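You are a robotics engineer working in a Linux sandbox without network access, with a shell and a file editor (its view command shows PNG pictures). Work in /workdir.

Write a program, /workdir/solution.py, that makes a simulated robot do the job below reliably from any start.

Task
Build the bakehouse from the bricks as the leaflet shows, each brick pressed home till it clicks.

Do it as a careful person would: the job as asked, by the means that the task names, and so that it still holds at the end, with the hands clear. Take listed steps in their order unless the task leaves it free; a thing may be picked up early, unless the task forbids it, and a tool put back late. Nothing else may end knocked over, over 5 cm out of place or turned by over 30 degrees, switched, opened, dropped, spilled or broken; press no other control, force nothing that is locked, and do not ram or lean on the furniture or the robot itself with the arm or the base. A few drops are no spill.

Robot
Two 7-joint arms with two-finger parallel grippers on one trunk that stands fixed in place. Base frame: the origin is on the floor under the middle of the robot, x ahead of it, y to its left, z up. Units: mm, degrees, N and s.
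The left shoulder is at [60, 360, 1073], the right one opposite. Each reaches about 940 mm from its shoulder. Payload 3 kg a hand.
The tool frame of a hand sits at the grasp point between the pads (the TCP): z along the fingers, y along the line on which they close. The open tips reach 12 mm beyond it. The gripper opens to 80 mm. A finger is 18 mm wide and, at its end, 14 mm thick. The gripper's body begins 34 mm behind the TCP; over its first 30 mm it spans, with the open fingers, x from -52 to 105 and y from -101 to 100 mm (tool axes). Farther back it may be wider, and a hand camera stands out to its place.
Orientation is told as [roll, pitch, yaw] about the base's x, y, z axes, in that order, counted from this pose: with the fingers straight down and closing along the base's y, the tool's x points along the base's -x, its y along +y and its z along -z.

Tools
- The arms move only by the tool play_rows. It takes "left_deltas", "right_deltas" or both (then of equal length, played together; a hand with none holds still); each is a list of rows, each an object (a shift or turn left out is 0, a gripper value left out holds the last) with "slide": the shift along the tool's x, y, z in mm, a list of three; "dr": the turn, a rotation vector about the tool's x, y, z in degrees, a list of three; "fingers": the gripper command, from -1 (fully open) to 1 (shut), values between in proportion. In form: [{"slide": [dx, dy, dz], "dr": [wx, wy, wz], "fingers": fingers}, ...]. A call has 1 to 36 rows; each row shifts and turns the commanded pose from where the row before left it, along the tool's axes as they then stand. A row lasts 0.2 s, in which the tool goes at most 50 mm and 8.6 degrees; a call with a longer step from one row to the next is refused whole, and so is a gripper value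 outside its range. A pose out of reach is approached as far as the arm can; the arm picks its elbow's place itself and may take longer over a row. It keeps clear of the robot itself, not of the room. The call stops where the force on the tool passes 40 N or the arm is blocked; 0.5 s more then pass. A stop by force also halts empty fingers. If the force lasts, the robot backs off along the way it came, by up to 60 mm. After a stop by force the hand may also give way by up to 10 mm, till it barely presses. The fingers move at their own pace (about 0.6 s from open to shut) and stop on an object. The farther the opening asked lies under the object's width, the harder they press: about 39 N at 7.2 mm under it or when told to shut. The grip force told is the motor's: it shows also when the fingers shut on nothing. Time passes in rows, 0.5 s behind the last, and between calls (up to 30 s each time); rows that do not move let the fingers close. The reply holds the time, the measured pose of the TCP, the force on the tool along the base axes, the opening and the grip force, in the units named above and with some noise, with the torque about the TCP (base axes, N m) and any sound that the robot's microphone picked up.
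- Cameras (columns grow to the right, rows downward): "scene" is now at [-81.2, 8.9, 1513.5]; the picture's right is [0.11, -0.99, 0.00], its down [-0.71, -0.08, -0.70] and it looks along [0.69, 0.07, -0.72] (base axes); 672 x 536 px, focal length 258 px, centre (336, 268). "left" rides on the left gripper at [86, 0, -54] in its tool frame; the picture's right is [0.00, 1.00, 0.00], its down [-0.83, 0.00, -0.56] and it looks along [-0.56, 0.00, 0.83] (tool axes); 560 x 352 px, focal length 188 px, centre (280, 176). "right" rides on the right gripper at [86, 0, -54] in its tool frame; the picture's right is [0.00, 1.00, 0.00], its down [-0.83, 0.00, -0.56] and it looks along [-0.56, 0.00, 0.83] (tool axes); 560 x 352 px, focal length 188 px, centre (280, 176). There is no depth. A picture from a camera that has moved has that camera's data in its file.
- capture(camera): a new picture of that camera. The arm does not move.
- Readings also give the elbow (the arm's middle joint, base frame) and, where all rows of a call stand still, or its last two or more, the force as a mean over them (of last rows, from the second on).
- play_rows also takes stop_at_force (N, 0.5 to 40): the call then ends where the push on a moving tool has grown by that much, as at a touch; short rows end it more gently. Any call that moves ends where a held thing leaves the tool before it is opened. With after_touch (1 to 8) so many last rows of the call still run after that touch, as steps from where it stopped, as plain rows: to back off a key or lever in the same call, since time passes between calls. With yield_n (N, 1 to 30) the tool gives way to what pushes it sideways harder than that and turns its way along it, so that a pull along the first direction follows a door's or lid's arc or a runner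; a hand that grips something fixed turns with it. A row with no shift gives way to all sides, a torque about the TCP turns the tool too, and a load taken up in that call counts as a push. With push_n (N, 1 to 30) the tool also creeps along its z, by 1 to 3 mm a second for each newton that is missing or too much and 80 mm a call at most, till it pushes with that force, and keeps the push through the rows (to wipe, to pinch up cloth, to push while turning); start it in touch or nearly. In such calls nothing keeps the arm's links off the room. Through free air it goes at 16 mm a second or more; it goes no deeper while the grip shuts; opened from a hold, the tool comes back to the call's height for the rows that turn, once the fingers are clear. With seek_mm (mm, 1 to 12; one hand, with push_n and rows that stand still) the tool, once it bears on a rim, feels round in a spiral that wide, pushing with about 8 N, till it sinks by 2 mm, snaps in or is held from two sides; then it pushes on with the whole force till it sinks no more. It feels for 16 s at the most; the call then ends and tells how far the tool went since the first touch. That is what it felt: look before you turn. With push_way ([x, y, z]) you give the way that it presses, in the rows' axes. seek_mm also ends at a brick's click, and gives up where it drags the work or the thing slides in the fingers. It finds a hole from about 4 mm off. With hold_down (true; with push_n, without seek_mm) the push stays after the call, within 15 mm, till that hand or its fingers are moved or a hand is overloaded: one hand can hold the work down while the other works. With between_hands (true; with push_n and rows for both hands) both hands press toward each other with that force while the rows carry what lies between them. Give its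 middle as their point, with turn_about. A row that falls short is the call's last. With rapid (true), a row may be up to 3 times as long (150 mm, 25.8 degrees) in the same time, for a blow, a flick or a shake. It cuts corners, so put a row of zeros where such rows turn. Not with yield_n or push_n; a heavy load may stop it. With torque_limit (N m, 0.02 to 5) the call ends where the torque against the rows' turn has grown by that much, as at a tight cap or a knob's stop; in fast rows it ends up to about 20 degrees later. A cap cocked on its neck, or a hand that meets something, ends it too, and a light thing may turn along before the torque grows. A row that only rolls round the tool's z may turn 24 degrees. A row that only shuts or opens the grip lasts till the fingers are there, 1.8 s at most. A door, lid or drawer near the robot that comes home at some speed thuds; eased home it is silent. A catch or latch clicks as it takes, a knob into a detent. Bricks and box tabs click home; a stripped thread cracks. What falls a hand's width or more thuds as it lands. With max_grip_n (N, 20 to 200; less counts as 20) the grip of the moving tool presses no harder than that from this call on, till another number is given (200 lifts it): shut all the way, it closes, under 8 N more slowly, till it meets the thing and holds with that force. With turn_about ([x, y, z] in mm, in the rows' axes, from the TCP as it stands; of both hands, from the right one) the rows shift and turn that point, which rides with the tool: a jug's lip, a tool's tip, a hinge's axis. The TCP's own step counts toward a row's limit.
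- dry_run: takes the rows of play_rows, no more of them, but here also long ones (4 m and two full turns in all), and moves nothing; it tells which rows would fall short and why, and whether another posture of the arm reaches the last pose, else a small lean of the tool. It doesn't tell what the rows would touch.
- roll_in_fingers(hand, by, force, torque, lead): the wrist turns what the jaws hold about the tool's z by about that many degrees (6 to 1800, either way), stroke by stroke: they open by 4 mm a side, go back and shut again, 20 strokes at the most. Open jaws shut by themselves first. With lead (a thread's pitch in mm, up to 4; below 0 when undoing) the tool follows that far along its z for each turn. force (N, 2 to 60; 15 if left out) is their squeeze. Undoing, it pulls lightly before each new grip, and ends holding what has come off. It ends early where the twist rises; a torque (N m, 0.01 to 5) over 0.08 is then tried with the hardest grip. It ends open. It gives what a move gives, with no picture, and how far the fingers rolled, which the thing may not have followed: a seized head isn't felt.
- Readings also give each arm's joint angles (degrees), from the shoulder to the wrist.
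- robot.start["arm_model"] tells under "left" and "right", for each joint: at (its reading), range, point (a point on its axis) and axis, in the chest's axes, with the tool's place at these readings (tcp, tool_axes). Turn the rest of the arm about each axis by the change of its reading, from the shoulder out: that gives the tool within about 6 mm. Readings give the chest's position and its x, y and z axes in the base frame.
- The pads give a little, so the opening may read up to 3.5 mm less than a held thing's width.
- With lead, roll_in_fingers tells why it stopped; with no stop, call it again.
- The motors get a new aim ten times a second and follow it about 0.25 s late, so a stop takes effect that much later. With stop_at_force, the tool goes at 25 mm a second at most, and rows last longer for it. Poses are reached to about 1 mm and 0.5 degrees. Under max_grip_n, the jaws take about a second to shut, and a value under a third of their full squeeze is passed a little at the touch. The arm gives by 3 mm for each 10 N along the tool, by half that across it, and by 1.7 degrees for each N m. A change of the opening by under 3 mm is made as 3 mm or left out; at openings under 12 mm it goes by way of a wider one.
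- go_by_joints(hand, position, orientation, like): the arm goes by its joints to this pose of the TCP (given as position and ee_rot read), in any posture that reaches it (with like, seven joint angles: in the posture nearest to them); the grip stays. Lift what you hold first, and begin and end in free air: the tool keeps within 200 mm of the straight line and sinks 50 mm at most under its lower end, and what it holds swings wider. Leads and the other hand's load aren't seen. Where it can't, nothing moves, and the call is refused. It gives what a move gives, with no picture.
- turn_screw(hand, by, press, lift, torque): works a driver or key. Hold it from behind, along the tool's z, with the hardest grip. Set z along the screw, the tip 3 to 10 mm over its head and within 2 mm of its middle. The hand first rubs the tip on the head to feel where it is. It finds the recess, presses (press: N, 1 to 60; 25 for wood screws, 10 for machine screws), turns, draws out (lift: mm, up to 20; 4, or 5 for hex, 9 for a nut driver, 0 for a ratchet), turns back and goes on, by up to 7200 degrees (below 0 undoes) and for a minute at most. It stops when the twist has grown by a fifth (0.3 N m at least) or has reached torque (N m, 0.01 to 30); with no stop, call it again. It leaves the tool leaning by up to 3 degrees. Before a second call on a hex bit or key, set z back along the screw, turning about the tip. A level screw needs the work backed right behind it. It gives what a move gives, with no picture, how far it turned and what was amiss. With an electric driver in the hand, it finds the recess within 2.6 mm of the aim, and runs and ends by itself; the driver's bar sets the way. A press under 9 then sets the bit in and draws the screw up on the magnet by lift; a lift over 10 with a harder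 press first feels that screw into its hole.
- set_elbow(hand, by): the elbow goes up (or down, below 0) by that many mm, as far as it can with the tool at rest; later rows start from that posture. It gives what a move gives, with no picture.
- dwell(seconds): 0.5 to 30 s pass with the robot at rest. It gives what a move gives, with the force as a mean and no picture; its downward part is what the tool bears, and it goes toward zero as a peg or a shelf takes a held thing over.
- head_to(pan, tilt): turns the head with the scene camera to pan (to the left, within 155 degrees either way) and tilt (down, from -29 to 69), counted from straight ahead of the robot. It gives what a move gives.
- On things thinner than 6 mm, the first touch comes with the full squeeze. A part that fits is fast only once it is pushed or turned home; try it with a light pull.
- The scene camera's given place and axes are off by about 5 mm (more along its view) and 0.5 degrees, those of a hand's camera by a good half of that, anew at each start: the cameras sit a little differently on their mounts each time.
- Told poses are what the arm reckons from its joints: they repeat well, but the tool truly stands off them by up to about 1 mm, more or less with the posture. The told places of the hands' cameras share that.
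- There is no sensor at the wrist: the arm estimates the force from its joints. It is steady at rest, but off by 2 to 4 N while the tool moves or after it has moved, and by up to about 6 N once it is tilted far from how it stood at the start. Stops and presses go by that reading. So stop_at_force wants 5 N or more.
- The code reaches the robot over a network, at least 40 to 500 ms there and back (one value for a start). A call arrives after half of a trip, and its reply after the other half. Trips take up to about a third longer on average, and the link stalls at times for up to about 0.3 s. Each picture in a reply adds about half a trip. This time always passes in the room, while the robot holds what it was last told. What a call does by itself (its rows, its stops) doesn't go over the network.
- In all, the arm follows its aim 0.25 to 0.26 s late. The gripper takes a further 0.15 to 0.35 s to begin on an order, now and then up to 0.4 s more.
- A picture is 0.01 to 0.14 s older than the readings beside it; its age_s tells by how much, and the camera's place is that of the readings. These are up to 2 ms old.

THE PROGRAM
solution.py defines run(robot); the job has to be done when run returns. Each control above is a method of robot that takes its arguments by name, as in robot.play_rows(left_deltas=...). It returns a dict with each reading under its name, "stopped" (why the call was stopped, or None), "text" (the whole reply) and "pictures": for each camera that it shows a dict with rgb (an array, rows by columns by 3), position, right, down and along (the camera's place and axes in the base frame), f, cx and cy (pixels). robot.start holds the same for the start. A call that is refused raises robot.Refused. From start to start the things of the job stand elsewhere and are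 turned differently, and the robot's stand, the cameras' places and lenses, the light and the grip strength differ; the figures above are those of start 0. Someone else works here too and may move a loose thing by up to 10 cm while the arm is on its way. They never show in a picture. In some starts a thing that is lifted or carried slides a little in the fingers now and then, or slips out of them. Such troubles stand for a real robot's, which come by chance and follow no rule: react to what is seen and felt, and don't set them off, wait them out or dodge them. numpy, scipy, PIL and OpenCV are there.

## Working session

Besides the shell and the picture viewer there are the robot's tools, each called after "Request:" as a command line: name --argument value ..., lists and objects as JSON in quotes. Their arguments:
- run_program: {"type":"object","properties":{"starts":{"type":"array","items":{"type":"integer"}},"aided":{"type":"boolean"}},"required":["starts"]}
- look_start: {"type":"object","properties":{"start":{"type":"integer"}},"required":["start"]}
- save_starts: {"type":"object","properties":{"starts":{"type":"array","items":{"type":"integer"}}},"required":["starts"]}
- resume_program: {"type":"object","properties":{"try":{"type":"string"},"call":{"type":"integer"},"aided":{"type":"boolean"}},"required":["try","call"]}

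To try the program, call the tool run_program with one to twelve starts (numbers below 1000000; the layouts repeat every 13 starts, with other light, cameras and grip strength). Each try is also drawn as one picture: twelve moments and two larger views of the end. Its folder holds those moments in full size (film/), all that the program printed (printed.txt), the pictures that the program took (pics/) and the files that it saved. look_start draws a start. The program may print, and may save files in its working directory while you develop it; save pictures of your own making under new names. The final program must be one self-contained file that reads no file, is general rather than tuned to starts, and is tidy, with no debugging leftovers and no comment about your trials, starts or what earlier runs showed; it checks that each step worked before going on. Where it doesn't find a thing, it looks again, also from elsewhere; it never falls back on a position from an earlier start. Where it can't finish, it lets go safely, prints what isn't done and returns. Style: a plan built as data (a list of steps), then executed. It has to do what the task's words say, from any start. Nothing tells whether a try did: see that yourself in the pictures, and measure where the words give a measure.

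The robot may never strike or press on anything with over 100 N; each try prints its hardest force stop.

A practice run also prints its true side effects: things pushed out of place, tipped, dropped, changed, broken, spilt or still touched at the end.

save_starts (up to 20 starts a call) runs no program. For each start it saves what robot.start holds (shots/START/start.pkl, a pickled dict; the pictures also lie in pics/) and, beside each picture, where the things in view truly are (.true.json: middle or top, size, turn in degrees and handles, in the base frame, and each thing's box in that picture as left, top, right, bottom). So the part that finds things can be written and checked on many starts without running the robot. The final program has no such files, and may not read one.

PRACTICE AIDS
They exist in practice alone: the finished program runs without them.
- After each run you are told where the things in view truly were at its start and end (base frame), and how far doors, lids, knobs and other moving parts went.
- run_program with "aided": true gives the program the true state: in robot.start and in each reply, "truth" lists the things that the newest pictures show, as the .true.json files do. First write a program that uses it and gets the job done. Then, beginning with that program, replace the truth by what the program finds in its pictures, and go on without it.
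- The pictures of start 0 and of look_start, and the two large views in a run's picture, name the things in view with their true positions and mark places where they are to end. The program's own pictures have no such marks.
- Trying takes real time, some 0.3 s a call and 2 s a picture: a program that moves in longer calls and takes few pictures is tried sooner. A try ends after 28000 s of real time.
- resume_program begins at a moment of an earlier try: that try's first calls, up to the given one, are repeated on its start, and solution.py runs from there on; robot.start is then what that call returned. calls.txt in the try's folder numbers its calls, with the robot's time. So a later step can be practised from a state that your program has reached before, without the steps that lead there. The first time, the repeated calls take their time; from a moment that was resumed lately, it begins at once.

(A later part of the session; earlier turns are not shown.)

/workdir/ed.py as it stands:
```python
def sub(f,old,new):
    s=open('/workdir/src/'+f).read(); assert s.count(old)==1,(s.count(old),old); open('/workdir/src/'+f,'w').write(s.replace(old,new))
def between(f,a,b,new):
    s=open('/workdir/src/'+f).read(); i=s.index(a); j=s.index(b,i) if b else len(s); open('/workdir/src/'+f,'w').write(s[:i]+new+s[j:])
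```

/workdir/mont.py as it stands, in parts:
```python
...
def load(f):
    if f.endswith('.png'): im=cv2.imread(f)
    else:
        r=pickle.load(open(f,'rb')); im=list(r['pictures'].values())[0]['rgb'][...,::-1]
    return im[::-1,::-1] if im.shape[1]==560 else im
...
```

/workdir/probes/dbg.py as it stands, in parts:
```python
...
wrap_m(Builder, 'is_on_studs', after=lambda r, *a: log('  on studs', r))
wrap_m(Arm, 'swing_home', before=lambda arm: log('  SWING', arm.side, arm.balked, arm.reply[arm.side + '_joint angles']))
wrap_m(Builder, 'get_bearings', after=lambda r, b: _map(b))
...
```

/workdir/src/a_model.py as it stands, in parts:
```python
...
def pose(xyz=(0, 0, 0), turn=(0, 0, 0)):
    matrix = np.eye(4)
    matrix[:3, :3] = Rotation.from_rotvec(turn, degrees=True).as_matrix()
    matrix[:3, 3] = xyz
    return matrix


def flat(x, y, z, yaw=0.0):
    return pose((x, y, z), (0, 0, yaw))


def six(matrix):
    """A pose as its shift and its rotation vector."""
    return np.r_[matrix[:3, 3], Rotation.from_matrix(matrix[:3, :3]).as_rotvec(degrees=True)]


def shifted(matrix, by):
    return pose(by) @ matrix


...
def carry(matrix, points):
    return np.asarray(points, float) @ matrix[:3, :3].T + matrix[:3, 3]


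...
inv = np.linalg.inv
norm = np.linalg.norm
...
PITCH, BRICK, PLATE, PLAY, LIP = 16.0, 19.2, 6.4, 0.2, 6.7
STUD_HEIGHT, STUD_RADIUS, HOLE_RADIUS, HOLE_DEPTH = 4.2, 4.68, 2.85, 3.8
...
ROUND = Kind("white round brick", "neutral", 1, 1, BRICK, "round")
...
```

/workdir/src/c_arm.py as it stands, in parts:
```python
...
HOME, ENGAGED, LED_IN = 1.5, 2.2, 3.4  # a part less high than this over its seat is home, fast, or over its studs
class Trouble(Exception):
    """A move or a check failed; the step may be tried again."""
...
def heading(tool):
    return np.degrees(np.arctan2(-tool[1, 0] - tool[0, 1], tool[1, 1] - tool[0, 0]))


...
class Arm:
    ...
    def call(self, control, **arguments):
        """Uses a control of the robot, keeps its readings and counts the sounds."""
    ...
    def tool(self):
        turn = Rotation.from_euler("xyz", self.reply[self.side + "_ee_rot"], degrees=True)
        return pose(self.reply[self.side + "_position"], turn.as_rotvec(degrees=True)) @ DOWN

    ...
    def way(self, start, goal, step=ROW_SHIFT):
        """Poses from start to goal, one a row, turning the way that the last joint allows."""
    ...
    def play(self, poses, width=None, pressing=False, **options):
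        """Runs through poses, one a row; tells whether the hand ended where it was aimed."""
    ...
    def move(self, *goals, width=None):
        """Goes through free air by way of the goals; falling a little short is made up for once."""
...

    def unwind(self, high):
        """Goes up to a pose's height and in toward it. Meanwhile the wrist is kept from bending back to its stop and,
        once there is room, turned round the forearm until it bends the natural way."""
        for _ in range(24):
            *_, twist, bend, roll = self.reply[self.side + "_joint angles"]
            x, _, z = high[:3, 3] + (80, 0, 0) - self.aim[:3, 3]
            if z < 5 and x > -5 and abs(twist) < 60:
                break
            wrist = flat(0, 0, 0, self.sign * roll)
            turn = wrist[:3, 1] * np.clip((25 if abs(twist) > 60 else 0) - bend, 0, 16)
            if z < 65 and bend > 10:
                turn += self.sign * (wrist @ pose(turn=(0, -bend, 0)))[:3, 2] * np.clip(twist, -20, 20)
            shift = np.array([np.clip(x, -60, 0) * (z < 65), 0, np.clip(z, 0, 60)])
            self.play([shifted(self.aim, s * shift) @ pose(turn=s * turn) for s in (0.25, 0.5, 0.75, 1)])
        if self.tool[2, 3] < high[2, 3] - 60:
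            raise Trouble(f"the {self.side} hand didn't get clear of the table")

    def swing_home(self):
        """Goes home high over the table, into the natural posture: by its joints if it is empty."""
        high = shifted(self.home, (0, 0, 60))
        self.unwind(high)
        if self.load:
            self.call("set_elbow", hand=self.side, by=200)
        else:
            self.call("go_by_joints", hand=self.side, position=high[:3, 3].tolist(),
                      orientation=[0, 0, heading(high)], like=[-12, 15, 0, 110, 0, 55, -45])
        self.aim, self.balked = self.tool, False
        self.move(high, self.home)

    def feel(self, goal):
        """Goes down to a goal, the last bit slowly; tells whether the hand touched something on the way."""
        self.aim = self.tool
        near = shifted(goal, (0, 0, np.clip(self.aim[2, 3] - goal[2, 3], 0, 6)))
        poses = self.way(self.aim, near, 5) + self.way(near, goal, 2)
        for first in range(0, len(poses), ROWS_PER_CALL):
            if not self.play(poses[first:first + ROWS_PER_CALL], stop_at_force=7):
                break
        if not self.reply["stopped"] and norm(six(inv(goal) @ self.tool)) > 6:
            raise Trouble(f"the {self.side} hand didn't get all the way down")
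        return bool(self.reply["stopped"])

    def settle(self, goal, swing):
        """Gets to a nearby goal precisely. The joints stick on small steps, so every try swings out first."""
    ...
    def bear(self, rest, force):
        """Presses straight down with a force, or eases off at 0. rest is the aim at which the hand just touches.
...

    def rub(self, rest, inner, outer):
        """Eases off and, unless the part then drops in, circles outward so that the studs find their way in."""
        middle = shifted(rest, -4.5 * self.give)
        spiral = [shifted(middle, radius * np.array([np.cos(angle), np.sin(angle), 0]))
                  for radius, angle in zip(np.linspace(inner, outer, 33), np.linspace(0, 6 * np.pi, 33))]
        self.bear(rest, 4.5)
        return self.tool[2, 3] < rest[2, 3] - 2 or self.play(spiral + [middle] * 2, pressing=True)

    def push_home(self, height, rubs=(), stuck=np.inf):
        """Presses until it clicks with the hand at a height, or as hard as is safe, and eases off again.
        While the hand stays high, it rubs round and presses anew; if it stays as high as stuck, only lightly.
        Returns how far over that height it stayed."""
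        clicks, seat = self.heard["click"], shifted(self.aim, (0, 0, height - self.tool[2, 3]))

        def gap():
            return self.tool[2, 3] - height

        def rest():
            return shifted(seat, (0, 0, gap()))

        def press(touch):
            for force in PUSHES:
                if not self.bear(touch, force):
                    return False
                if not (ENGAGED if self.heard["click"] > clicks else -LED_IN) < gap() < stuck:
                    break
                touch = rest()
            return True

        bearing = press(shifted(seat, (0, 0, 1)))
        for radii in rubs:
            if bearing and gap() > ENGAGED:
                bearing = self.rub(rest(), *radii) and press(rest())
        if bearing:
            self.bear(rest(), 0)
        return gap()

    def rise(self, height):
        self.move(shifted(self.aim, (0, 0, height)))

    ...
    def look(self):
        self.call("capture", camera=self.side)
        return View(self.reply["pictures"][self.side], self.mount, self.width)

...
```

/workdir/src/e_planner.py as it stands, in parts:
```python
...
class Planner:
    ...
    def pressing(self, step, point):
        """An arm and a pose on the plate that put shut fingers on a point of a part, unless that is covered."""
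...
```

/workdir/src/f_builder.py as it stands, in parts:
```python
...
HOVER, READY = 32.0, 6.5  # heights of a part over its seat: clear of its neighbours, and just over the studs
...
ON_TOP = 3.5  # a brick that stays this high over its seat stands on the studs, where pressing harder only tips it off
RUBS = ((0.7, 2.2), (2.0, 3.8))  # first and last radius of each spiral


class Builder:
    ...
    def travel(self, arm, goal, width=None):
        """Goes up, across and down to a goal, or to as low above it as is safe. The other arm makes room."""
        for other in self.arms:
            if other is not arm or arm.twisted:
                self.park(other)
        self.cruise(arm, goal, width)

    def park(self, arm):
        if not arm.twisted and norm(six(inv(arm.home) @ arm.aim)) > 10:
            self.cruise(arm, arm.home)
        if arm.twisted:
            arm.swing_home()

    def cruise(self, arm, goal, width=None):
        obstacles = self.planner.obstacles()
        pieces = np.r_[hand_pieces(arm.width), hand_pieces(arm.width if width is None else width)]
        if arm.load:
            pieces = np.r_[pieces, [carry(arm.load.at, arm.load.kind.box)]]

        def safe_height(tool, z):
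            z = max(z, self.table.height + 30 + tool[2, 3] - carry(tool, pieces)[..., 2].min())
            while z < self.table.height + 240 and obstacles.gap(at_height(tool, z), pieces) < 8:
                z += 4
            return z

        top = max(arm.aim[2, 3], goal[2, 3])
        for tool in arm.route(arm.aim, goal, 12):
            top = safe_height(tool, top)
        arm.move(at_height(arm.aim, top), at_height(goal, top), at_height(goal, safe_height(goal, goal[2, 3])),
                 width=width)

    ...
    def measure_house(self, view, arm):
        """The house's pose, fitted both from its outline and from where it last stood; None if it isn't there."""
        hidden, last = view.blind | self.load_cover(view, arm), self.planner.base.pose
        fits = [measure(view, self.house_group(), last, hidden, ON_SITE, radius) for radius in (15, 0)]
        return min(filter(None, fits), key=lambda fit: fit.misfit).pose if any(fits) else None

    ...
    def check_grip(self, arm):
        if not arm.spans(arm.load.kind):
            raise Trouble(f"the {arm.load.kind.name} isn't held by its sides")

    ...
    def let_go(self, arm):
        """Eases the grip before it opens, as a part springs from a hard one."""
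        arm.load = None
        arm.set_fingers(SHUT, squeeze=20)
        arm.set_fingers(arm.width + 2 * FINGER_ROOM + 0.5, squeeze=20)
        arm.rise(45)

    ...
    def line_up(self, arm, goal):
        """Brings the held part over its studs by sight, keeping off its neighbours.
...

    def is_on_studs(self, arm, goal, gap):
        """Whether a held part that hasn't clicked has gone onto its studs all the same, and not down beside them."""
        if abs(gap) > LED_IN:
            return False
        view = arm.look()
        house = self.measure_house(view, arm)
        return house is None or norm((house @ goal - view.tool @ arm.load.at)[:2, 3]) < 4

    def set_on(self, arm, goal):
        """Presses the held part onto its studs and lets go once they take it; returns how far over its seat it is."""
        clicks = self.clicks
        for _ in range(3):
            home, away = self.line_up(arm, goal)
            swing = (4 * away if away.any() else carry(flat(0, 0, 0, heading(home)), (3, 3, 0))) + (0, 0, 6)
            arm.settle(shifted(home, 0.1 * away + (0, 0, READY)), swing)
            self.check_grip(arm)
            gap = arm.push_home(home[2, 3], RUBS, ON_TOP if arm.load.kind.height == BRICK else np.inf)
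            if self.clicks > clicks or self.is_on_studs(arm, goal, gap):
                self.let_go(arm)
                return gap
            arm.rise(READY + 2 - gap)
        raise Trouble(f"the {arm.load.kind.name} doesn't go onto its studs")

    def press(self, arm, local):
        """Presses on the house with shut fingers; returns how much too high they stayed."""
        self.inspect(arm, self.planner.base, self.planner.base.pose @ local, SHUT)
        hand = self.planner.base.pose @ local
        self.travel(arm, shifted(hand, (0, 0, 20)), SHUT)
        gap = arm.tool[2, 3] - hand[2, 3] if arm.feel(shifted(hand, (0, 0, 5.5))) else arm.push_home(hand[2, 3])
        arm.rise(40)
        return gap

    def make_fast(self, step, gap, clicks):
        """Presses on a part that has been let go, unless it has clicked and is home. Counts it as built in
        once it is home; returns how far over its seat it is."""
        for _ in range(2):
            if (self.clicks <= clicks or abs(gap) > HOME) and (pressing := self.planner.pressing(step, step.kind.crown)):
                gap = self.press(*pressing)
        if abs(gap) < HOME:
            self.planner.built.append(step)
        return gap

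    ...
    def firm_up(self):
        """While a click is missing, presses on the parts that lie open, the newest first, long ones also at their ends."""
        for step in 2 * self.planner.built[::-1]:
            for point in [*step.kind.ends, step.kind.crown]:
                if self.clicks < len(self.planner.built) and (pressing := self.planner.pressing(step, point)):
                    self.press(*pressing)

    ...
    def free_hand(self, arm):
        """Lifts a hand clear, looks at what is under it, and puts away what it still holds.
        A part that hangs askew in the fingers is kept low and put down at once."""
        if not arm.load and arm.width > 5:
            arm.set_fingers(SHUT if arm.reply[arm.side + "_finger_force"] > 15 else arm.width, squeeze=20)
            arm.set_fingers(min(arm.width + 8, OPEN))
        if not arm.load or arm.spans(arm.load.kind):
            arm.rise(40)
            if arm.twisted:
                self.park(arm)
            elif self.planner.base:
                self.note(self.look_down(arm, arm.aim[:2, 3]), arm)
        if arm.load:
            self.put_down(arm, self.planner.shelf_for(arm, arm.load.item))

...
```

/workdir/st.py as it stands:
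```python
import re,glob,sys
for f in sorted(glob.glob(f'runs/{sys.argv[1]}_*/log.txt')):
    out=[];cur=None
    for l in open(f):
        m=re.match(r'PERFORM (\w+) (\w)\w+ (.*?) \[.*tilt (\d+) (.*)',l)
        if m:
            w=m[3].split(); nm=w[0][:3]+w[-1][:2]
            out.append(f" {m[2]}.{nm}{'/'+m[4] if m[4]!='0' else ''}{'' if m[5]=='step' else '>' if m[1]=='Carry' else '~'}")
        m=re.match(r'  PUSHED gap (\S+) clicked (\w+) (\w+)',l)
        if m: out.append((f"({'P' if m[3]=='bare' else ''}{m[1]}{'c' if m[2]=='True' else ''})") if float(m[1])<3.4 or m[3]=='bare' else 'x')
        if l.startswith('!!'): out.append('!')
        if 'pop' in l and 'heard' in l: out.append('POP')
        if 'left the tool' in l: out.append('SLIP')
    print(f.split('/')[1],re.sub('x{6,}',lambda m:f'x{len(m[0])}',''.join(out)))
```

```bash
cd /workdir; cat > /tmp/e3.py <<'EOF'
from ed import sub, between
between('c_arm.py', "    def unwind(self, high):", "    def feel(self, goal):",
'''    def unwind(self, high):
        """Goes up to a pose's height and in toward it. Meanwhile the wrist is kept from bending back to its stop and,
        once there is room, turned round the forearm until it bends the natural way."""
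        for _ in range(24):
            *_, twist, bend, roll = self.reply[self.side + "_joint angles"]
            x, _, z = high[:3, 3] + (80, 0, 0) - self.aim[:3, 3]
            if z < 5 and x > -5 and abs(twist) < 50:
                break
            wrist = flat(0, 0, 0, self.sign * roll)
            turn = wrist[:3, 1] * np.clip(25 * (abs(twist) > 50) - bend, 0, 16)
            if z < 5 and bend > 10:
                turn += self.sign * (wrist @ pose(turn=(0, -bend, 0)))[:3, 2] * np.clip(twist, -20, 20)
            shift = np.array([np.clip(x, -60, 0) * (z < 65), 0, np.clip(z, 0, 60)])
            self.play([shifted(self.aim, s * shift) @ pose(turn=s * turn) for s in (0.25, 0.5, 0.75, 1)])
        if self.tool[2, 3] < high[2, 3] - 40:
            raise Trouble(f"the {self.side} hand didn't get clear of the table")

    def straighten(self):
        """Takes the natural posture, high over the table. An empty hand swings home by its joints for that."""
        high = shifted(self.home, (0, 0, 0 if self.load else 60))
        self.unwind(high)
        if self.load:
            self.call("set_elbow", hand=self.side, by=200)
        else:
            self.call("go_by_joints", hand=self.side, position=high[:3, 3].tolist(),
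                      orientation=[0, 0, heading(high)], like=[-12, 15, 0, 110, 0, 55, -45])
        self.aim, self.balked = self.tool, False

''')
between('f_builder.py', "        for other in self.arms:\n            if other is not arm or arm.twisted:", "    def cruise(self, arm, goal, width=None):",
'''        for other in self.arms:
            if other is not arm:
                self.park(other)
        self.cruise(arm, goal, width)

    def park(self, arm):
        if arm.twisted or norm(six(inv(arm.home) @ arm.aim)) > 10:
            self.cruise(arm, arm.home)

''')
sub('f_builder.py', '''    def cruise(self, arm, goal, width=None):
        obstacles''', '''    def cruise(self, arm, goal, width=None):
        if arm.twisted:
            arm.straighten()
        obstacles''')
sub('f_builder.py', '''            arm.swing_home()
        self.planner.base, self.table.items''', '''            arm.straighten()
            arm.move(arm.home)
        self.planner.base, self.table.items''')
sub('f_builder.py', '''            if arm.twisted:
                self.park(arm)
            elif self.planner.base:
''', '''            if self.planner.base:
''')
sub('f_builder.py', '''        """While a click is missing, presses on the parts that lie open, the newest first, long ones also at their ends."""''',
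 '''        """While a click is missing, presses on the parts that lie open, the newest first, from end to end."""''')
sub('f_builder.py', '''            if (self.clicks <= clicks or abs(gap) > HOME) and (pressing := self.planner.pressing(step, step.kind.crown)):
                gap = self.press(*pressing)
''', '''            pressing = self.planner.pressing(step, step.kind.crown)
            if pressing and (self.clicks <= clicks or abs(gap) > HOME):
                gap = self.press(*pressing)
''')
EOF
python /tmp/e3.py; sed -i "s/wrap_m(Arm, 'swing_home'/wrap_m(Arm, 'straighten'/" probes/dbg.py; grep -n "swing_home" src/*.py *.py probes/dbg.py | grep -v solution; python seg.py 038_start225 12 | cut -c1-200 | head -90
```

```text
STATE c524 built 12 next white round brick
 look v123 c526 right at [608.3 165.5 810.9] 120
 examine x -> white round brick [610.89 165.46 740.59 0. 0. 2.64] 0.29 
PERFORM Carry right white round brick [610.89 165.46 2.64] tilt 0 step
 play c528 r 9 {'stop_at_force': 7} at [611.2 166.1 757.8] off [-0.37 -0.61 0.6 -0.1 -0. 0.14] F [-2.0, 0.7, 2.5] w 25.0 
 play c529 r 1 {'max_grip_n': 200} at [611.2 166.1 757.8] off [-0.37 -0.61 0.6 -0.1 -0.1 0.14] F [-2.0, 0.9, 2.6] w 15.0 
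 look v124 c531 right at [610.9 165.9 793.5] 123
 load [-0.2 -0.18 0. 0. -0. 0. ] 0.6
 look v125 c533 right at [ 663. -174.2 897.5] 59
 measure green base plate [ 670.3 -197.75 737.78 -0.49 0.27 -1.21] 0.53
 measure green base plate [ 670.33 -197.71 737.81 -0.43 0.23 -1.23] 0.54
 load [-0.54 0.04 -0. 0. 0. -0. ] 0.59
 seat: part off [-2.5 -0.31 30.9 0.1 0. -0.09]
 play c535 r 8 {'stop_at_force': 7} at [ 664. -171.4 873.9] off [-0.41 0.25 0.2 -0.1 0. 0.09] F [-0.8, 1.4, 1.9] w 15.0 
 look v126 c536 right at [ 664. -171.4 873.9] 59
 measure green base plate [ 670.45 -198.04 737.86 -0.65 0.3 -1.21] 0.55
 measure green base plate [ 670.48 -197.98 737.9 -0.56 0.22 -1.26] 0.55
 load [-0.2 -0.03 0. -0. -0. 0. ] 0.56
 seat: part off [ 0.48 0.21 7.3 0.1 0. -0.04]
 settled [-0.17 0.1 0.2 0.1 -0. -0.04]
 bear c538 r 9 at [ 664.5 -171.7 870.5] off [ -2.23 -1.66 -10.93 0.1 -0.4 0.13] F [-3.7, 0.7, 22.1] w 15.0 
 RUB 0.7 2.2
 bear c539 r 6 at [ 664.5 -171.8 870.6] off [-1.21 -0.66 -2.51 0. -0.2 0.13] F [-1.2, 1.5, 7.3] w 15.0 
 bear c540 r 35 at [ 664.9 -172.8 870.6] off [-0.56 -1.52 -2.51 0. -0.2 0.23] F [0.9, 0.6, 4.9] w 15.0 
 bear c541 r 5 at [ 664.8 -172.6 870.5] off [-1.61 -2.38 -7.93 0.2 -0.4 0.23] F [1.4, -0.2, 13.9] w 15.0 
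 RUB 2.0 3.8
 bear c542 r 5 at [ 664.8 -172.4 870.6] off [-0.85 -1.22 -2.51 0. -0.1 0.23] F [-0.8, 0.1, 5.3] w 15.0 
 bear c543 r 35 at [ 664.6 -172.7 870.5] off [-0.49 -1.21 -2.41 0. -0.1 0.13] F [-1.0, 2.1, 4.1] w 15.0 
 bear c544 r 5 at [ 664.5 -172.6 870.5] off [-1.45 -2.12 -8.03 0.2 -0.4 0.13] F [0.2, 1.9, 14.8] w 15.0 
 bear c545 r 6 at [ 663.8 -173. 870.5] off [ 0.58 -0.23 0. -0.2 0. 0.13] F [-1.9, 2.5, 0.6] w 15.0 
 PUSHED gap 3.9 clicked False white round brick tool off home [ 0.98 -0.49 -3.9 -0.1 0. 0.04]
 on studs False
 look v127 c548 right at [ 663.8 -173. 898.6] 59
 measure green base plate [ 667.22 -202.61 737.59 -0.77 0.35 -1.01] 0.56
 measure green base plate None
 load [ 0.08 -0.05 0. -0. -0. -0. ] 0.58
 seat: part off [ 4.99 -0.63 32. 0.1 -0. -0.29]
 play c550 r 8 {'stop_at_force': 7} at [ 660.5 -176.8 874.4] off [-0.03 0.21 -0.3 -0.1 0. -0.31] F [-2.1, 2.5, 2.4] w 15.0 
 look v128 c551 right at [ 660.5 -176.8 874.4] 59
 measure green base plate [ 667.32 -202.65 737.77 -0.79 0.4 -0.95] 0.55
 measure green base plate [ 667.38 -202.57 737.83 -0.7 0.3 -1. ] 0.56
 load [ 0.24 -0.07 0. -0. -0. -0. ] 0.54
 seat: part off [-0.12 0.12 7.8 0.1 0. 0.25]
 settled [ 0.29 0.6 0.1 -0. -0.1 -0.15]
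 bear c557 r 9 at [ 661.5 -176.1 871.8] off [ -2.37 -1.67 -12.02 0.36 -0.16 0.04] F [-1.9, 1.0, 25.4] w 14.6 
 RUB 0.7 2.2
 bear c558 r 6 at [ 661.3 -176.3 871.9] off [-1.12 -0.57 -2.33 0.16 0.24 0.03] F [-1.3, 1.8, 6.8] w 14.6 
 bear c559 r 35 at [ 662.1 -176.7 872. ] off [-1.19 -1.46 -2.43 0.16 0.24 -0.07] F [0.5, 2.2, 6.9] w 14.6 
 bear c560 r 5 at [ 661.8 -176.6 872. ] off [-2.07 -2.19 -7.84 0.36 -0.06 -0.06] F [2.2, 2.7, 15.6] w 14.6 
 RUB 2.0 3.8
 bear c561 r 5 at [ 661.7 -176.6 872. ] off [-1.07 -1.07 -2.23 0.06 0.24 -0.06] F [-0.8, 2.6, 6.9] w 14.6 
 bear c562 r 35 at [ 660.2 -176.6 869.6] off [-0.28 0.22 0.17 0.16 0.14 -0.07] F [-1.8, 1.7, 0.3] w 14.6 
 bear c563 r 6 at [ 660.2 -176.2 867.7] off [-1.58 -0.62 -5.91 0.36 0.04 -0.07] F [-3.4, 0.6, 12.8] w 14.6 
 bear c564 r 6 at [ 660.6 -174.5 862.4] off [-4.31 -1.27 -8.88 0.56 -0.16 -0.26] F [1.3, 5.3, 17.1] w 15.0 
 bear c565 r 6 at [ 660.4 -176.6 862.4] off [ 0. 0.49 0.17 0.16 0.14 -0.07] F [-0.4, 1.6, 0.4] w 15.0 
 PUSHED gap -4.2 clicked False white round brick tool off home [ 0.01 0.27 4.2 0.1 -0.1 0.15]
 on studs False
 look v129 c568 right at [ 660. -178.1 898.1] 59
 measure green base plate [ 656.57 -218.4 737.76 -0.57 0.41 -0.21] 0.62
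 measure green base plate None
 load [-2.85 -0.28 0. -0. -0. 0. ] 0.79
 seat: part off [14.76 -1.5 31.49 -0.1 -0.1 -0.89]
 play c570 r 8 {'stop_at_force': 7} at [ 651.3 -190.3 874.3] off [ 0.19 -0.14 -0.2 0.1 -0.1 -0.11] F [-2.0, 1.2, 1.8] w 15.0 
 look v130 c571 right at [ 651.3 -190.3 874.3] 60
 measure green base plate [ 656.96 -217.96 738. -0.71 0.38 -0.2 ] 0.57
 measure green base plate [ 657.01 -217.98 738.1 -0.69 0.32 -0.21] 0.57
 load [ 3.83 -0.02 -3.27 -0. 0. 0. ] 0.71
 seat: part off [ 6.15 0.01 4.44 -0.1 -0.1 0.11]
 play c573 r 2 {'stop_at_force': 7} at [ 648.2 -196. 877.2] off [ 0.37 -0.14 0.17 0.1 -0.2 -0.21] F [-2.8, -0.4, -1.7] w 15.0 
 look v131 c574 right at [ 648.2 -196. 877.2] 60
 measure green base plate [ 657.02 -217.8 737.78 -0.67 0.3 -0.26] 0.55
 measure green base plate [ 656.98 -217.78 737.91 -0.6 0.3 -0.25] 0.56
 load [ 4.38 -0.05 -3.61 0. -0. 0. ] 0.66
 seat: part off [ 0.33 -0.29 7. -0.1 -0.2 0.26]
 settled [ 0.05 -0.07 -0.01 0.1 -0. -0.04]
 bear c578 r 9 at [ 648.1 -195.1 872.6] off [-1.83 -1.51 -9.04 0.14 -0.6 0.22] F [-2.2, -0.1, 19.4] w 15.0 
 bear c579 r 5 at [ 647.8 -195.1 872.5] off [ -2.64 -2.49 -13.81 0.64 -0.9 0.22] F [-0.8, 0.7, 27.6] w 15.0 
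 bear c580 r 3 at [ 647.9 -195. 872.5] off [ -3.08 -2.89 -16. 0.64 -1. 0.22] F [-2.2, 0.2, 31.8] w 15.0 
 RUB 0.7 2.2
 bear c581 r 8 at [ 647.9 -195. 872.7] off [-0.98 -0.21 -2.36 0.24 -0.3 0.22] F [-1.3, 0.0, 7.1] w 15.0 
 bear c582 r 35 at [ 648.3 -195.6 872.7] off [-0.66 -0.86 -2.36 0.24 -0.3 0.22] F [-1.3, -0.3, 3.6] w 15.0 
 bear c583 r 5 at [ 648.1 -195.4 872.6] off [-1.59 -1.66 -7.54 0.54 -0.6 0.22] F [-0.8, -1.0, 12.6] w 15.0 
 bear c584 r 5 at [ 648. -195.3 872.5] off [ -2.58 -2.73 -13.81 0.64 -0.9 0.32] F [-2.2, -2.0, 24.2] w 15.0 
 bear c585 r 3 at [ 647.8 -195.4 872.5] off [ -2.69 -3.01 -16.01 0.74 -1.1 0.22] F [-0.9, -0.6, 27.7] w 15.0 
 RUB 2.0 3.8
 bear c586 r 8 at [ 647.4 -195.3 872.7] off [-0.47 0.07 -2.36 0.24 -0.3 0.22] F [-2.8, -0.7, 4.0] w 15.0 
 bear c587 r 35 at [ 647.1 -195.2 872.7] off [-0.41 0.38 -2.36 0.24 -0.3 0.22] F [1.1, 0.2, 5.3] w 15.0 
 bear c588 r 5 at [ 647.1 -195.1 872.6] off [-1.35 -0.64 -7.53 0.34 -0.5 0.22] F [-1.0, 0.9, 15.5] w 15.0 
 bear c589 r 5 at [ 646.9 -195.1 872.5] off [ -2.21 -1.69 -13.8 0.64 -0.9 0.22] F [-0.4, 0.3, 26.8] w 15.0 
 bear c590 r 3 at [ 647. -195. 872.4] off [ -2.63 -2.11 -15.88 0.64 -1. 0.22] F [-1.9, 0.2, 30.9] w 15.0 
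```

```bash
cd /workdir; cat > /tmp/e4.py <<'EOF'
from ed import sub, between
sub('c_arm.py', '''        self.aim, self.balked = self.tool, False

''', '''        self.aim, self.balked = self.tool, False
        if not self.load:
            self.move(self.home)

''')
sub('f_builder.py', '''            arm.straighten()
            arm.move(arm.home)
''', '''            arm.straighten()
''')
between('c_arm.py', "    def rub(self, rest, inner, outer):", "        clicks, seat = self.heard",
'''    def rub(self, rest):
        """Eases off and, unless the part then drops in, circles outward so that the studs find their way in."""
        middle = shifted(rest, -4.5 * self.give)
        spiral = [shifted(middle, radius * np.array([np.cos(angle), np.sin(angle), 0]))
                  for radius, angle in zip(np.linspace(0.7, 2.2, 33), np.linspace(0, 6 * np.pi, 33))]
        self.bear(rest, 4.5)
        return self.tool[2, 3] < rest[2, 3] - 2 or self.play(spiral + [middle] * 2, pressing=True)

    def push_home(self, height, stuck=np.inf):
        """Presses until it clicks with the hand at a height, or as hard as is safe, and eases off again; if the hand
        stays as high as stuck, only lightly. A held part that rests on the studs is rubbed round and pressed anew.
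        Returns how far over that height the hand stayed."""
''')
sub('c_arm.py', '''        for radii in rubs:
            if bearing and gap() > ENGAGED:
                bearing = self.rub(rest(), *radii) and press(rest())
''', '''        if bearing and self.load and self.heard["click"] == clicks and ENGAGED < gap() < STUD_HEIGHT + 0.9:
            bearing = self.rub(rest()) and press(rest())
''')
sub('f_builder.py', '''RUBS = ((0.7, 2.2), (2.0, 3.8))  # first and last radius of each spiral
''', '''NUDGES = (0, 0, 1.3, -1.3)  # for each try at the studs, a shift along the pads, in which direction sight is least sure
''')
between('f_builder.py', "    def is_on_studs(self, arm, goal, gap):", "    def press(self, arm, local):",
'''    def is_on_studs(self, arm, goal, gap):
        """Whether a held part that hasn't clicked has gone onto its studs all the same, and not down beside them."""
        high, wide = (HOME, 2) if arm.load.kind is ROUND else (LED_IN, 4)
        if abs(gap) > high:
            return False
        view = arm.look()
        house = self.measure_house(view, arm)
        return house is None or norm((house @ goal - view.tool @ arm.load.at)[:2, 3]) < wide

    def set_on(self, arm, goal):
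        """Presses the held part onto its studs and lets go once they take it; returns how far over its seat it is.
        While it only stands on the studs, it is lifted and lined up anew."""
        kind, clicks = arm.load.kind, self.clicks
        for nudge in NUDGES:
            home, away = self.line_up(arm, goal)
            aside = 0.1 * away if away.any() else nudge * home[:3, 0]
            swing = (4 * away if away.any() else carry(flat(0, 0, 0, heading(home)), (3, 3, 0))) + (0, 0, 6)
            arm.settle(shifted(home, aside + (0, 0, READY)), swing)
            self.check_grip(arm)
            gap = arm.push_home(home[2, 3], ON_TOP if kind.height == BRICK else np.inf)
            if self.clicks > clicks or self.is_on_studs(arm, goal, gap):
                self.let_go(arm)
                return gap
            arm.rise(READY + 2 - gap)
            if not HOME < gap < 2 * STUD_HEIGHT:
                break
            if kind is ROUND and gap > LED_IN:  # its height in the fingers is felt better than seen
                felt = arm.load.at @ pose((0, 0, STUD_HEIGHT - gap))
                arm.load = arm.load._replace(gripped=felt, at=felt)
        raise Trouble(f"the {kind.name} doesn't go onto its studs")

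''')
EOF
python /tmp/e4.py; ./build.sh probes/dbg.py; awk 'length > 120' src/*.py; grep -h "PUSHED gap" runs/03[1-8]_*/log.txt | grep "clicked False" | grep -v bare | awk '{print $3, $6, $7, $8}' | sort -n | awk '{printf "%s; ", $0}'
```

```text
-6.1 white round brick; -5.7 white round brick; -5.2 white round brick; -4.2 white round brick; -2.1 white round brick; -1.4 white round brick; -0.4 red slope tool; 0.0 white round brick; 0.3 red slope tool; 0.5 red slope tool; 0.7 long brown plate; 0.7 red brick tool; 0.8 orange plate tool; 0.8 orange plate tool; 1.0 orange plate tool; 1.05 orange plate tool; 1.1 orange plate tool; 1.19 orange plate tool; 1.2 orange plate tool; 1.2 orange plate tool; 1.2 orange plate tool; 1.3 orange plate tool; 1.3 orange plate tool; 1.4 orange plate tool; 1.4 orange plate tool; 1.45 orange plate tool; 1.5 orange plate tool; 1.5 orange plate tool; 1.5 orange plate tool; 1.7 orange plate tool; 1.7 orange plate tool; 1.7 orange plate tool; 1.79 orange plate tool; 1.8 orange plate tool; 1.8 orange plate tool; 1.8 white arch tool; 1.9 orange plate tool; 1.9 orange plate tool; 1.9 orange plate tool; 1.9 orange plate tool; 1.91 black brick tool; 1.99 orange plate tool; 2.0 orange plate tool; 2.1 orange plate tool; 2.1 orange plate tool; 2.1 orange plate tool; 2.1 orange plate tool; 2.1 orange plate tool; 2.2 orange plate tool; 2.2 orange plate tool; 2.2 orange plate tool; 2.3 orange plate tool; 2.39 white round brick; 2.4 orange plate tool; 2.4 orange plate tool; 2.5 orange plate tool; 2.5 orange plate tool; 2.8 orange plate tool; 2.9 orange plate tool; 3.0 orange plate tool; 3.0 orange plate tool; 3.1 orange plate tool; 3.25 orange plate tool; 3.69 grey brick tool; 3.7 orange plate tool; 3.8 white brick tool; 3.89 brown brick tool; 3.9 white round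 brick; 4.09 brown brick tool; 4.1 grey brick tool; 4.1 grey brick tool; 4.1 grey brick tool; 4.1 grey brick tool; 4.1 white arch tool; 4.11 grey brick tool; 4.2 grey brick tool; 4.2 grey brick tool; 4.2 red brick tool; 4.3 grey brick tool; 4.4 grey brick tool; 4.5 orange plate tool; 6.17 white arch tool; 
```

```bash
cd /workdir; for r in 031 033 034 035 036 038; do python st.py $r 2>/dev/null | sed -E 's/^(\S+) .*brobr(\/15)?\([^ ]*/\1/' | cut -c1-150; done | awk '{print}' | grep -v "^$" | grep -E "x|!|P" | head -40
```

```text
031_start102  r.grebr> l.whibr> r.grepl~ l.orapl(1.4)(P-0.05c) l.grebr(0.1c) r.grebr(0.2c) l.whiar(0.1c) l.whibr(0.2c) r.whibr(-0.5c) l.lonpl(0.1c) r.
033_start106 !!!!!!!!!!!!!!!!!!!!!!!!!!!!!!!!!!!!!!!!!!!!!!!!!!!!!!!!!!!!!!!!!!!!!!!!!!!!!!!!!!!
034_start200  l.redsl> r.whibr> l.grepl~ r.redbr/35~ l.oraplx!SLIP!!!!!! l.orapl(1.7)(P4.25)(P4.55)(1.45)(P4.15)(P4.45)(3.25)(P4.15)(P4.35)!!!!!!!!!!!
034_start203 l.whibr/15(-1.4)(P-0.2c) r.yelsl> l.yelsl/15(-0.11c)
034_start204 r.whibr(0.0)(P-7.05)(P-7.65)!!!!!!!!!!!!
034_start210  r.grepl~ r.whiar/35~ l.lonpl/35>! l.orapl(1.2)(P-0.05c) r.grebr(-0.3c) r.grebr/15(-0.49c) r.whiarx(-0.14c) r.whibr(0.2c) r.whibr(0.0c) l
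034_start211 l.whibr(0.0c)POP(P0.05c) r.yelsl/15(0.09c)
036_start204 r.whibr(-2.1)(P0.05c) r.yelsl/15> r.yelsl/15(-1.49c)
036_start212 r.whibrPOP(-1.5c) r.yelsl/15(0.09c)
036_start216 l.whibr/15(0.2c) r.yelsl>SLIP! r.yelsl> l.yelsl/15(0.09c)
036_start217 r.whibr(0.1c)POP(P-0.15c) r.yelsl/15> r.yelsl/15(0.1c)
036_start218 r.whibr(-2.22c)(P-0.3) r.yelsl/15> r.yelsl/15(-0.01c)
036_start220  l.redsl> l.blabr> l.grepl/25~ l.oraplx(1.3)(P-0.2c) l.grebrx(0.9c) r.grebr(0.2c) r.whiar/25> r.whiar(0.0c) r.whibr(-0.1c) l.whibr(-0.1c)
038_start222 l.whibr(-6.1)(-5.7)(-5.2)! l.whibr(0.2c) r.yelsl/15SLIP!! r.yelsl/15(0.09c)
038_start224 l.whibr(0.1c)(P0.25)(P0.05)(P0.05)(P-0.05) r.yelsl/15(-0.21c)(P-0.05)(P0.25)(P-0.15)(P-0.05)!
038_start225 r.whibrx(-4.2)(2.39)(P-7.5)(P-8.2)!!!!!!!!!!
038_start229 l.whibr/15(-3.3c)(P-0.35) r.yelsl> l.yelsl/15(0.19c)
038_start232  r.grebr> l.whibr> r.grepl~ l.orapl(2.5)(P0.2c) l.grebr(-0.2c) l.grebr(-0.0c) l.whiarSLIP!!!!!!!!!!!!!!!!!!!!!!!!!!!!!!!!!!!!!!!!!!
038_start233 l.whibr(0.2c) r.yelsl/15(1.99c)(P0.05)
```

```bash
cd /workdir; echo "/workdir/runs/038_start225/s0524.pkl" > resume.txt; grep STATE runs/038_start222/log.txt | tail -8
```

```text
STATE c341 built 8 next red slope
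STATE c369 built 9 next red slope
STATE c393 built 10 next black brick
STATE c422 built 11 next brown brick
STATE c448 built 12 next white round brick
STATE c554 built 12 next white round brick
STATE c579 built 13 next yellow slope
STATE c645 built 13 next yellow slope
```

Request:
resume_program --try "038_start225" --call 524

```text
start 225: the program ran to its end; ended at 1711 s after 312 calls; force stops 0; side effects: none; picture: runs/042_start225/film.png
truly, at the start (base frame, mm): green base plate middle [829.0, 22.0, 745.0], turned 178.0 degrees; orange two-by-two building plate middle [694.0, 166.0, 745.0], turned 158.0 degrees; grey two-by-two brick middle [837.0, -356.0, 752.0], turned -84.0 degrees; grey two-by-two brick middle [751.0, -163.0, 752.0], turned 7.0 degrees; white two-by-six arch brick middle [711.0, 377.0, 752.0], turned -107.0 degrees; white two-by-two brick middle [678.0, 29.0, 752.0], turned -42.0 degrees; white two-by-two brick middle [757.0, 145.0, 752.0], turned 32.0 degrees; brown two-by-eight building plate middle [883.0, 362.0, 745.0], turned -31.0 degrees; red two-by-two brick middle [597.0, -86.0, 752.0], turned 153.0 degrees; red two-by-three sloped brick middle [782.0, -102.0, 752.0], turned 133.0 degrees; red two-by-three sloped brick middle [672.0, -220.0, 752.0], turned 155.0 degrees; black two-by-two brick middle [748.0, -407.0, 752.0], turned -19.0 degrees; brown two-by-two brick middle [668.0, -59.0, 752.0], turned 14.0 degrees; yellow two-by-two sloped brick middle [686.0, -346.0, 752.0], turned 46.0 degrees; white round brick middle [611.0, 166.0, 752.0], turned -23.0 degrees
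truly, at the end (base frame, mm): green base plate middle [683.0, -189.0, 745.0], turned -99.0 degrees; orange two-by-two building plate middle [664.0, -202.0, 752.0], turned 81.0 degrees; grey two-by-two brick middle [669.0, -170.0, 758.0], turned -9.0 degrees; grey two-by-two brick middle [659.0, -234.0, 758.0], turned -9.0 degrees; white two-by-six arch brick middle [664.0, -202.0, 777.0], turned -99.0 degrees; white two-by-two brick middle [659.0, -234.0, 797.0], turned -9.0 degrees; white two-by-two brick middle [669.0, -170.0, 796.0], turned 81.0 degrees; brown two-by-eight building plate middle [664.0, -202.0, 809.0], turned -99.0 degrees; red two-by-two brick middle [664.0, -202.0, 822.0], turned -99.0 degrees; red two-by-three sloped brick middle [671.0, -163.0, 822.0], turned 81.0 degrees; red two-by-three sloped brick middle [658.0, -242.0, 822.0], turned -99.0 degrees; black two-by-two brick middle [664.0, -202.0, 841.0], turned 171.0 degrees; brown two-by-two brick middle [724.0, -131.0, 758.0], turned -9.0 degrees; yellow two-by-two sloped brick middle [724.0, -131.0, 777.0], turned 81.0 degrees; white round brick middle [658.0, -193.0, 860.0], turned -144.0 degrees
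Trying again, since the white round brick doesn't go onto its studs.
Not sure: 3 of the parts weren't heard to click.
```

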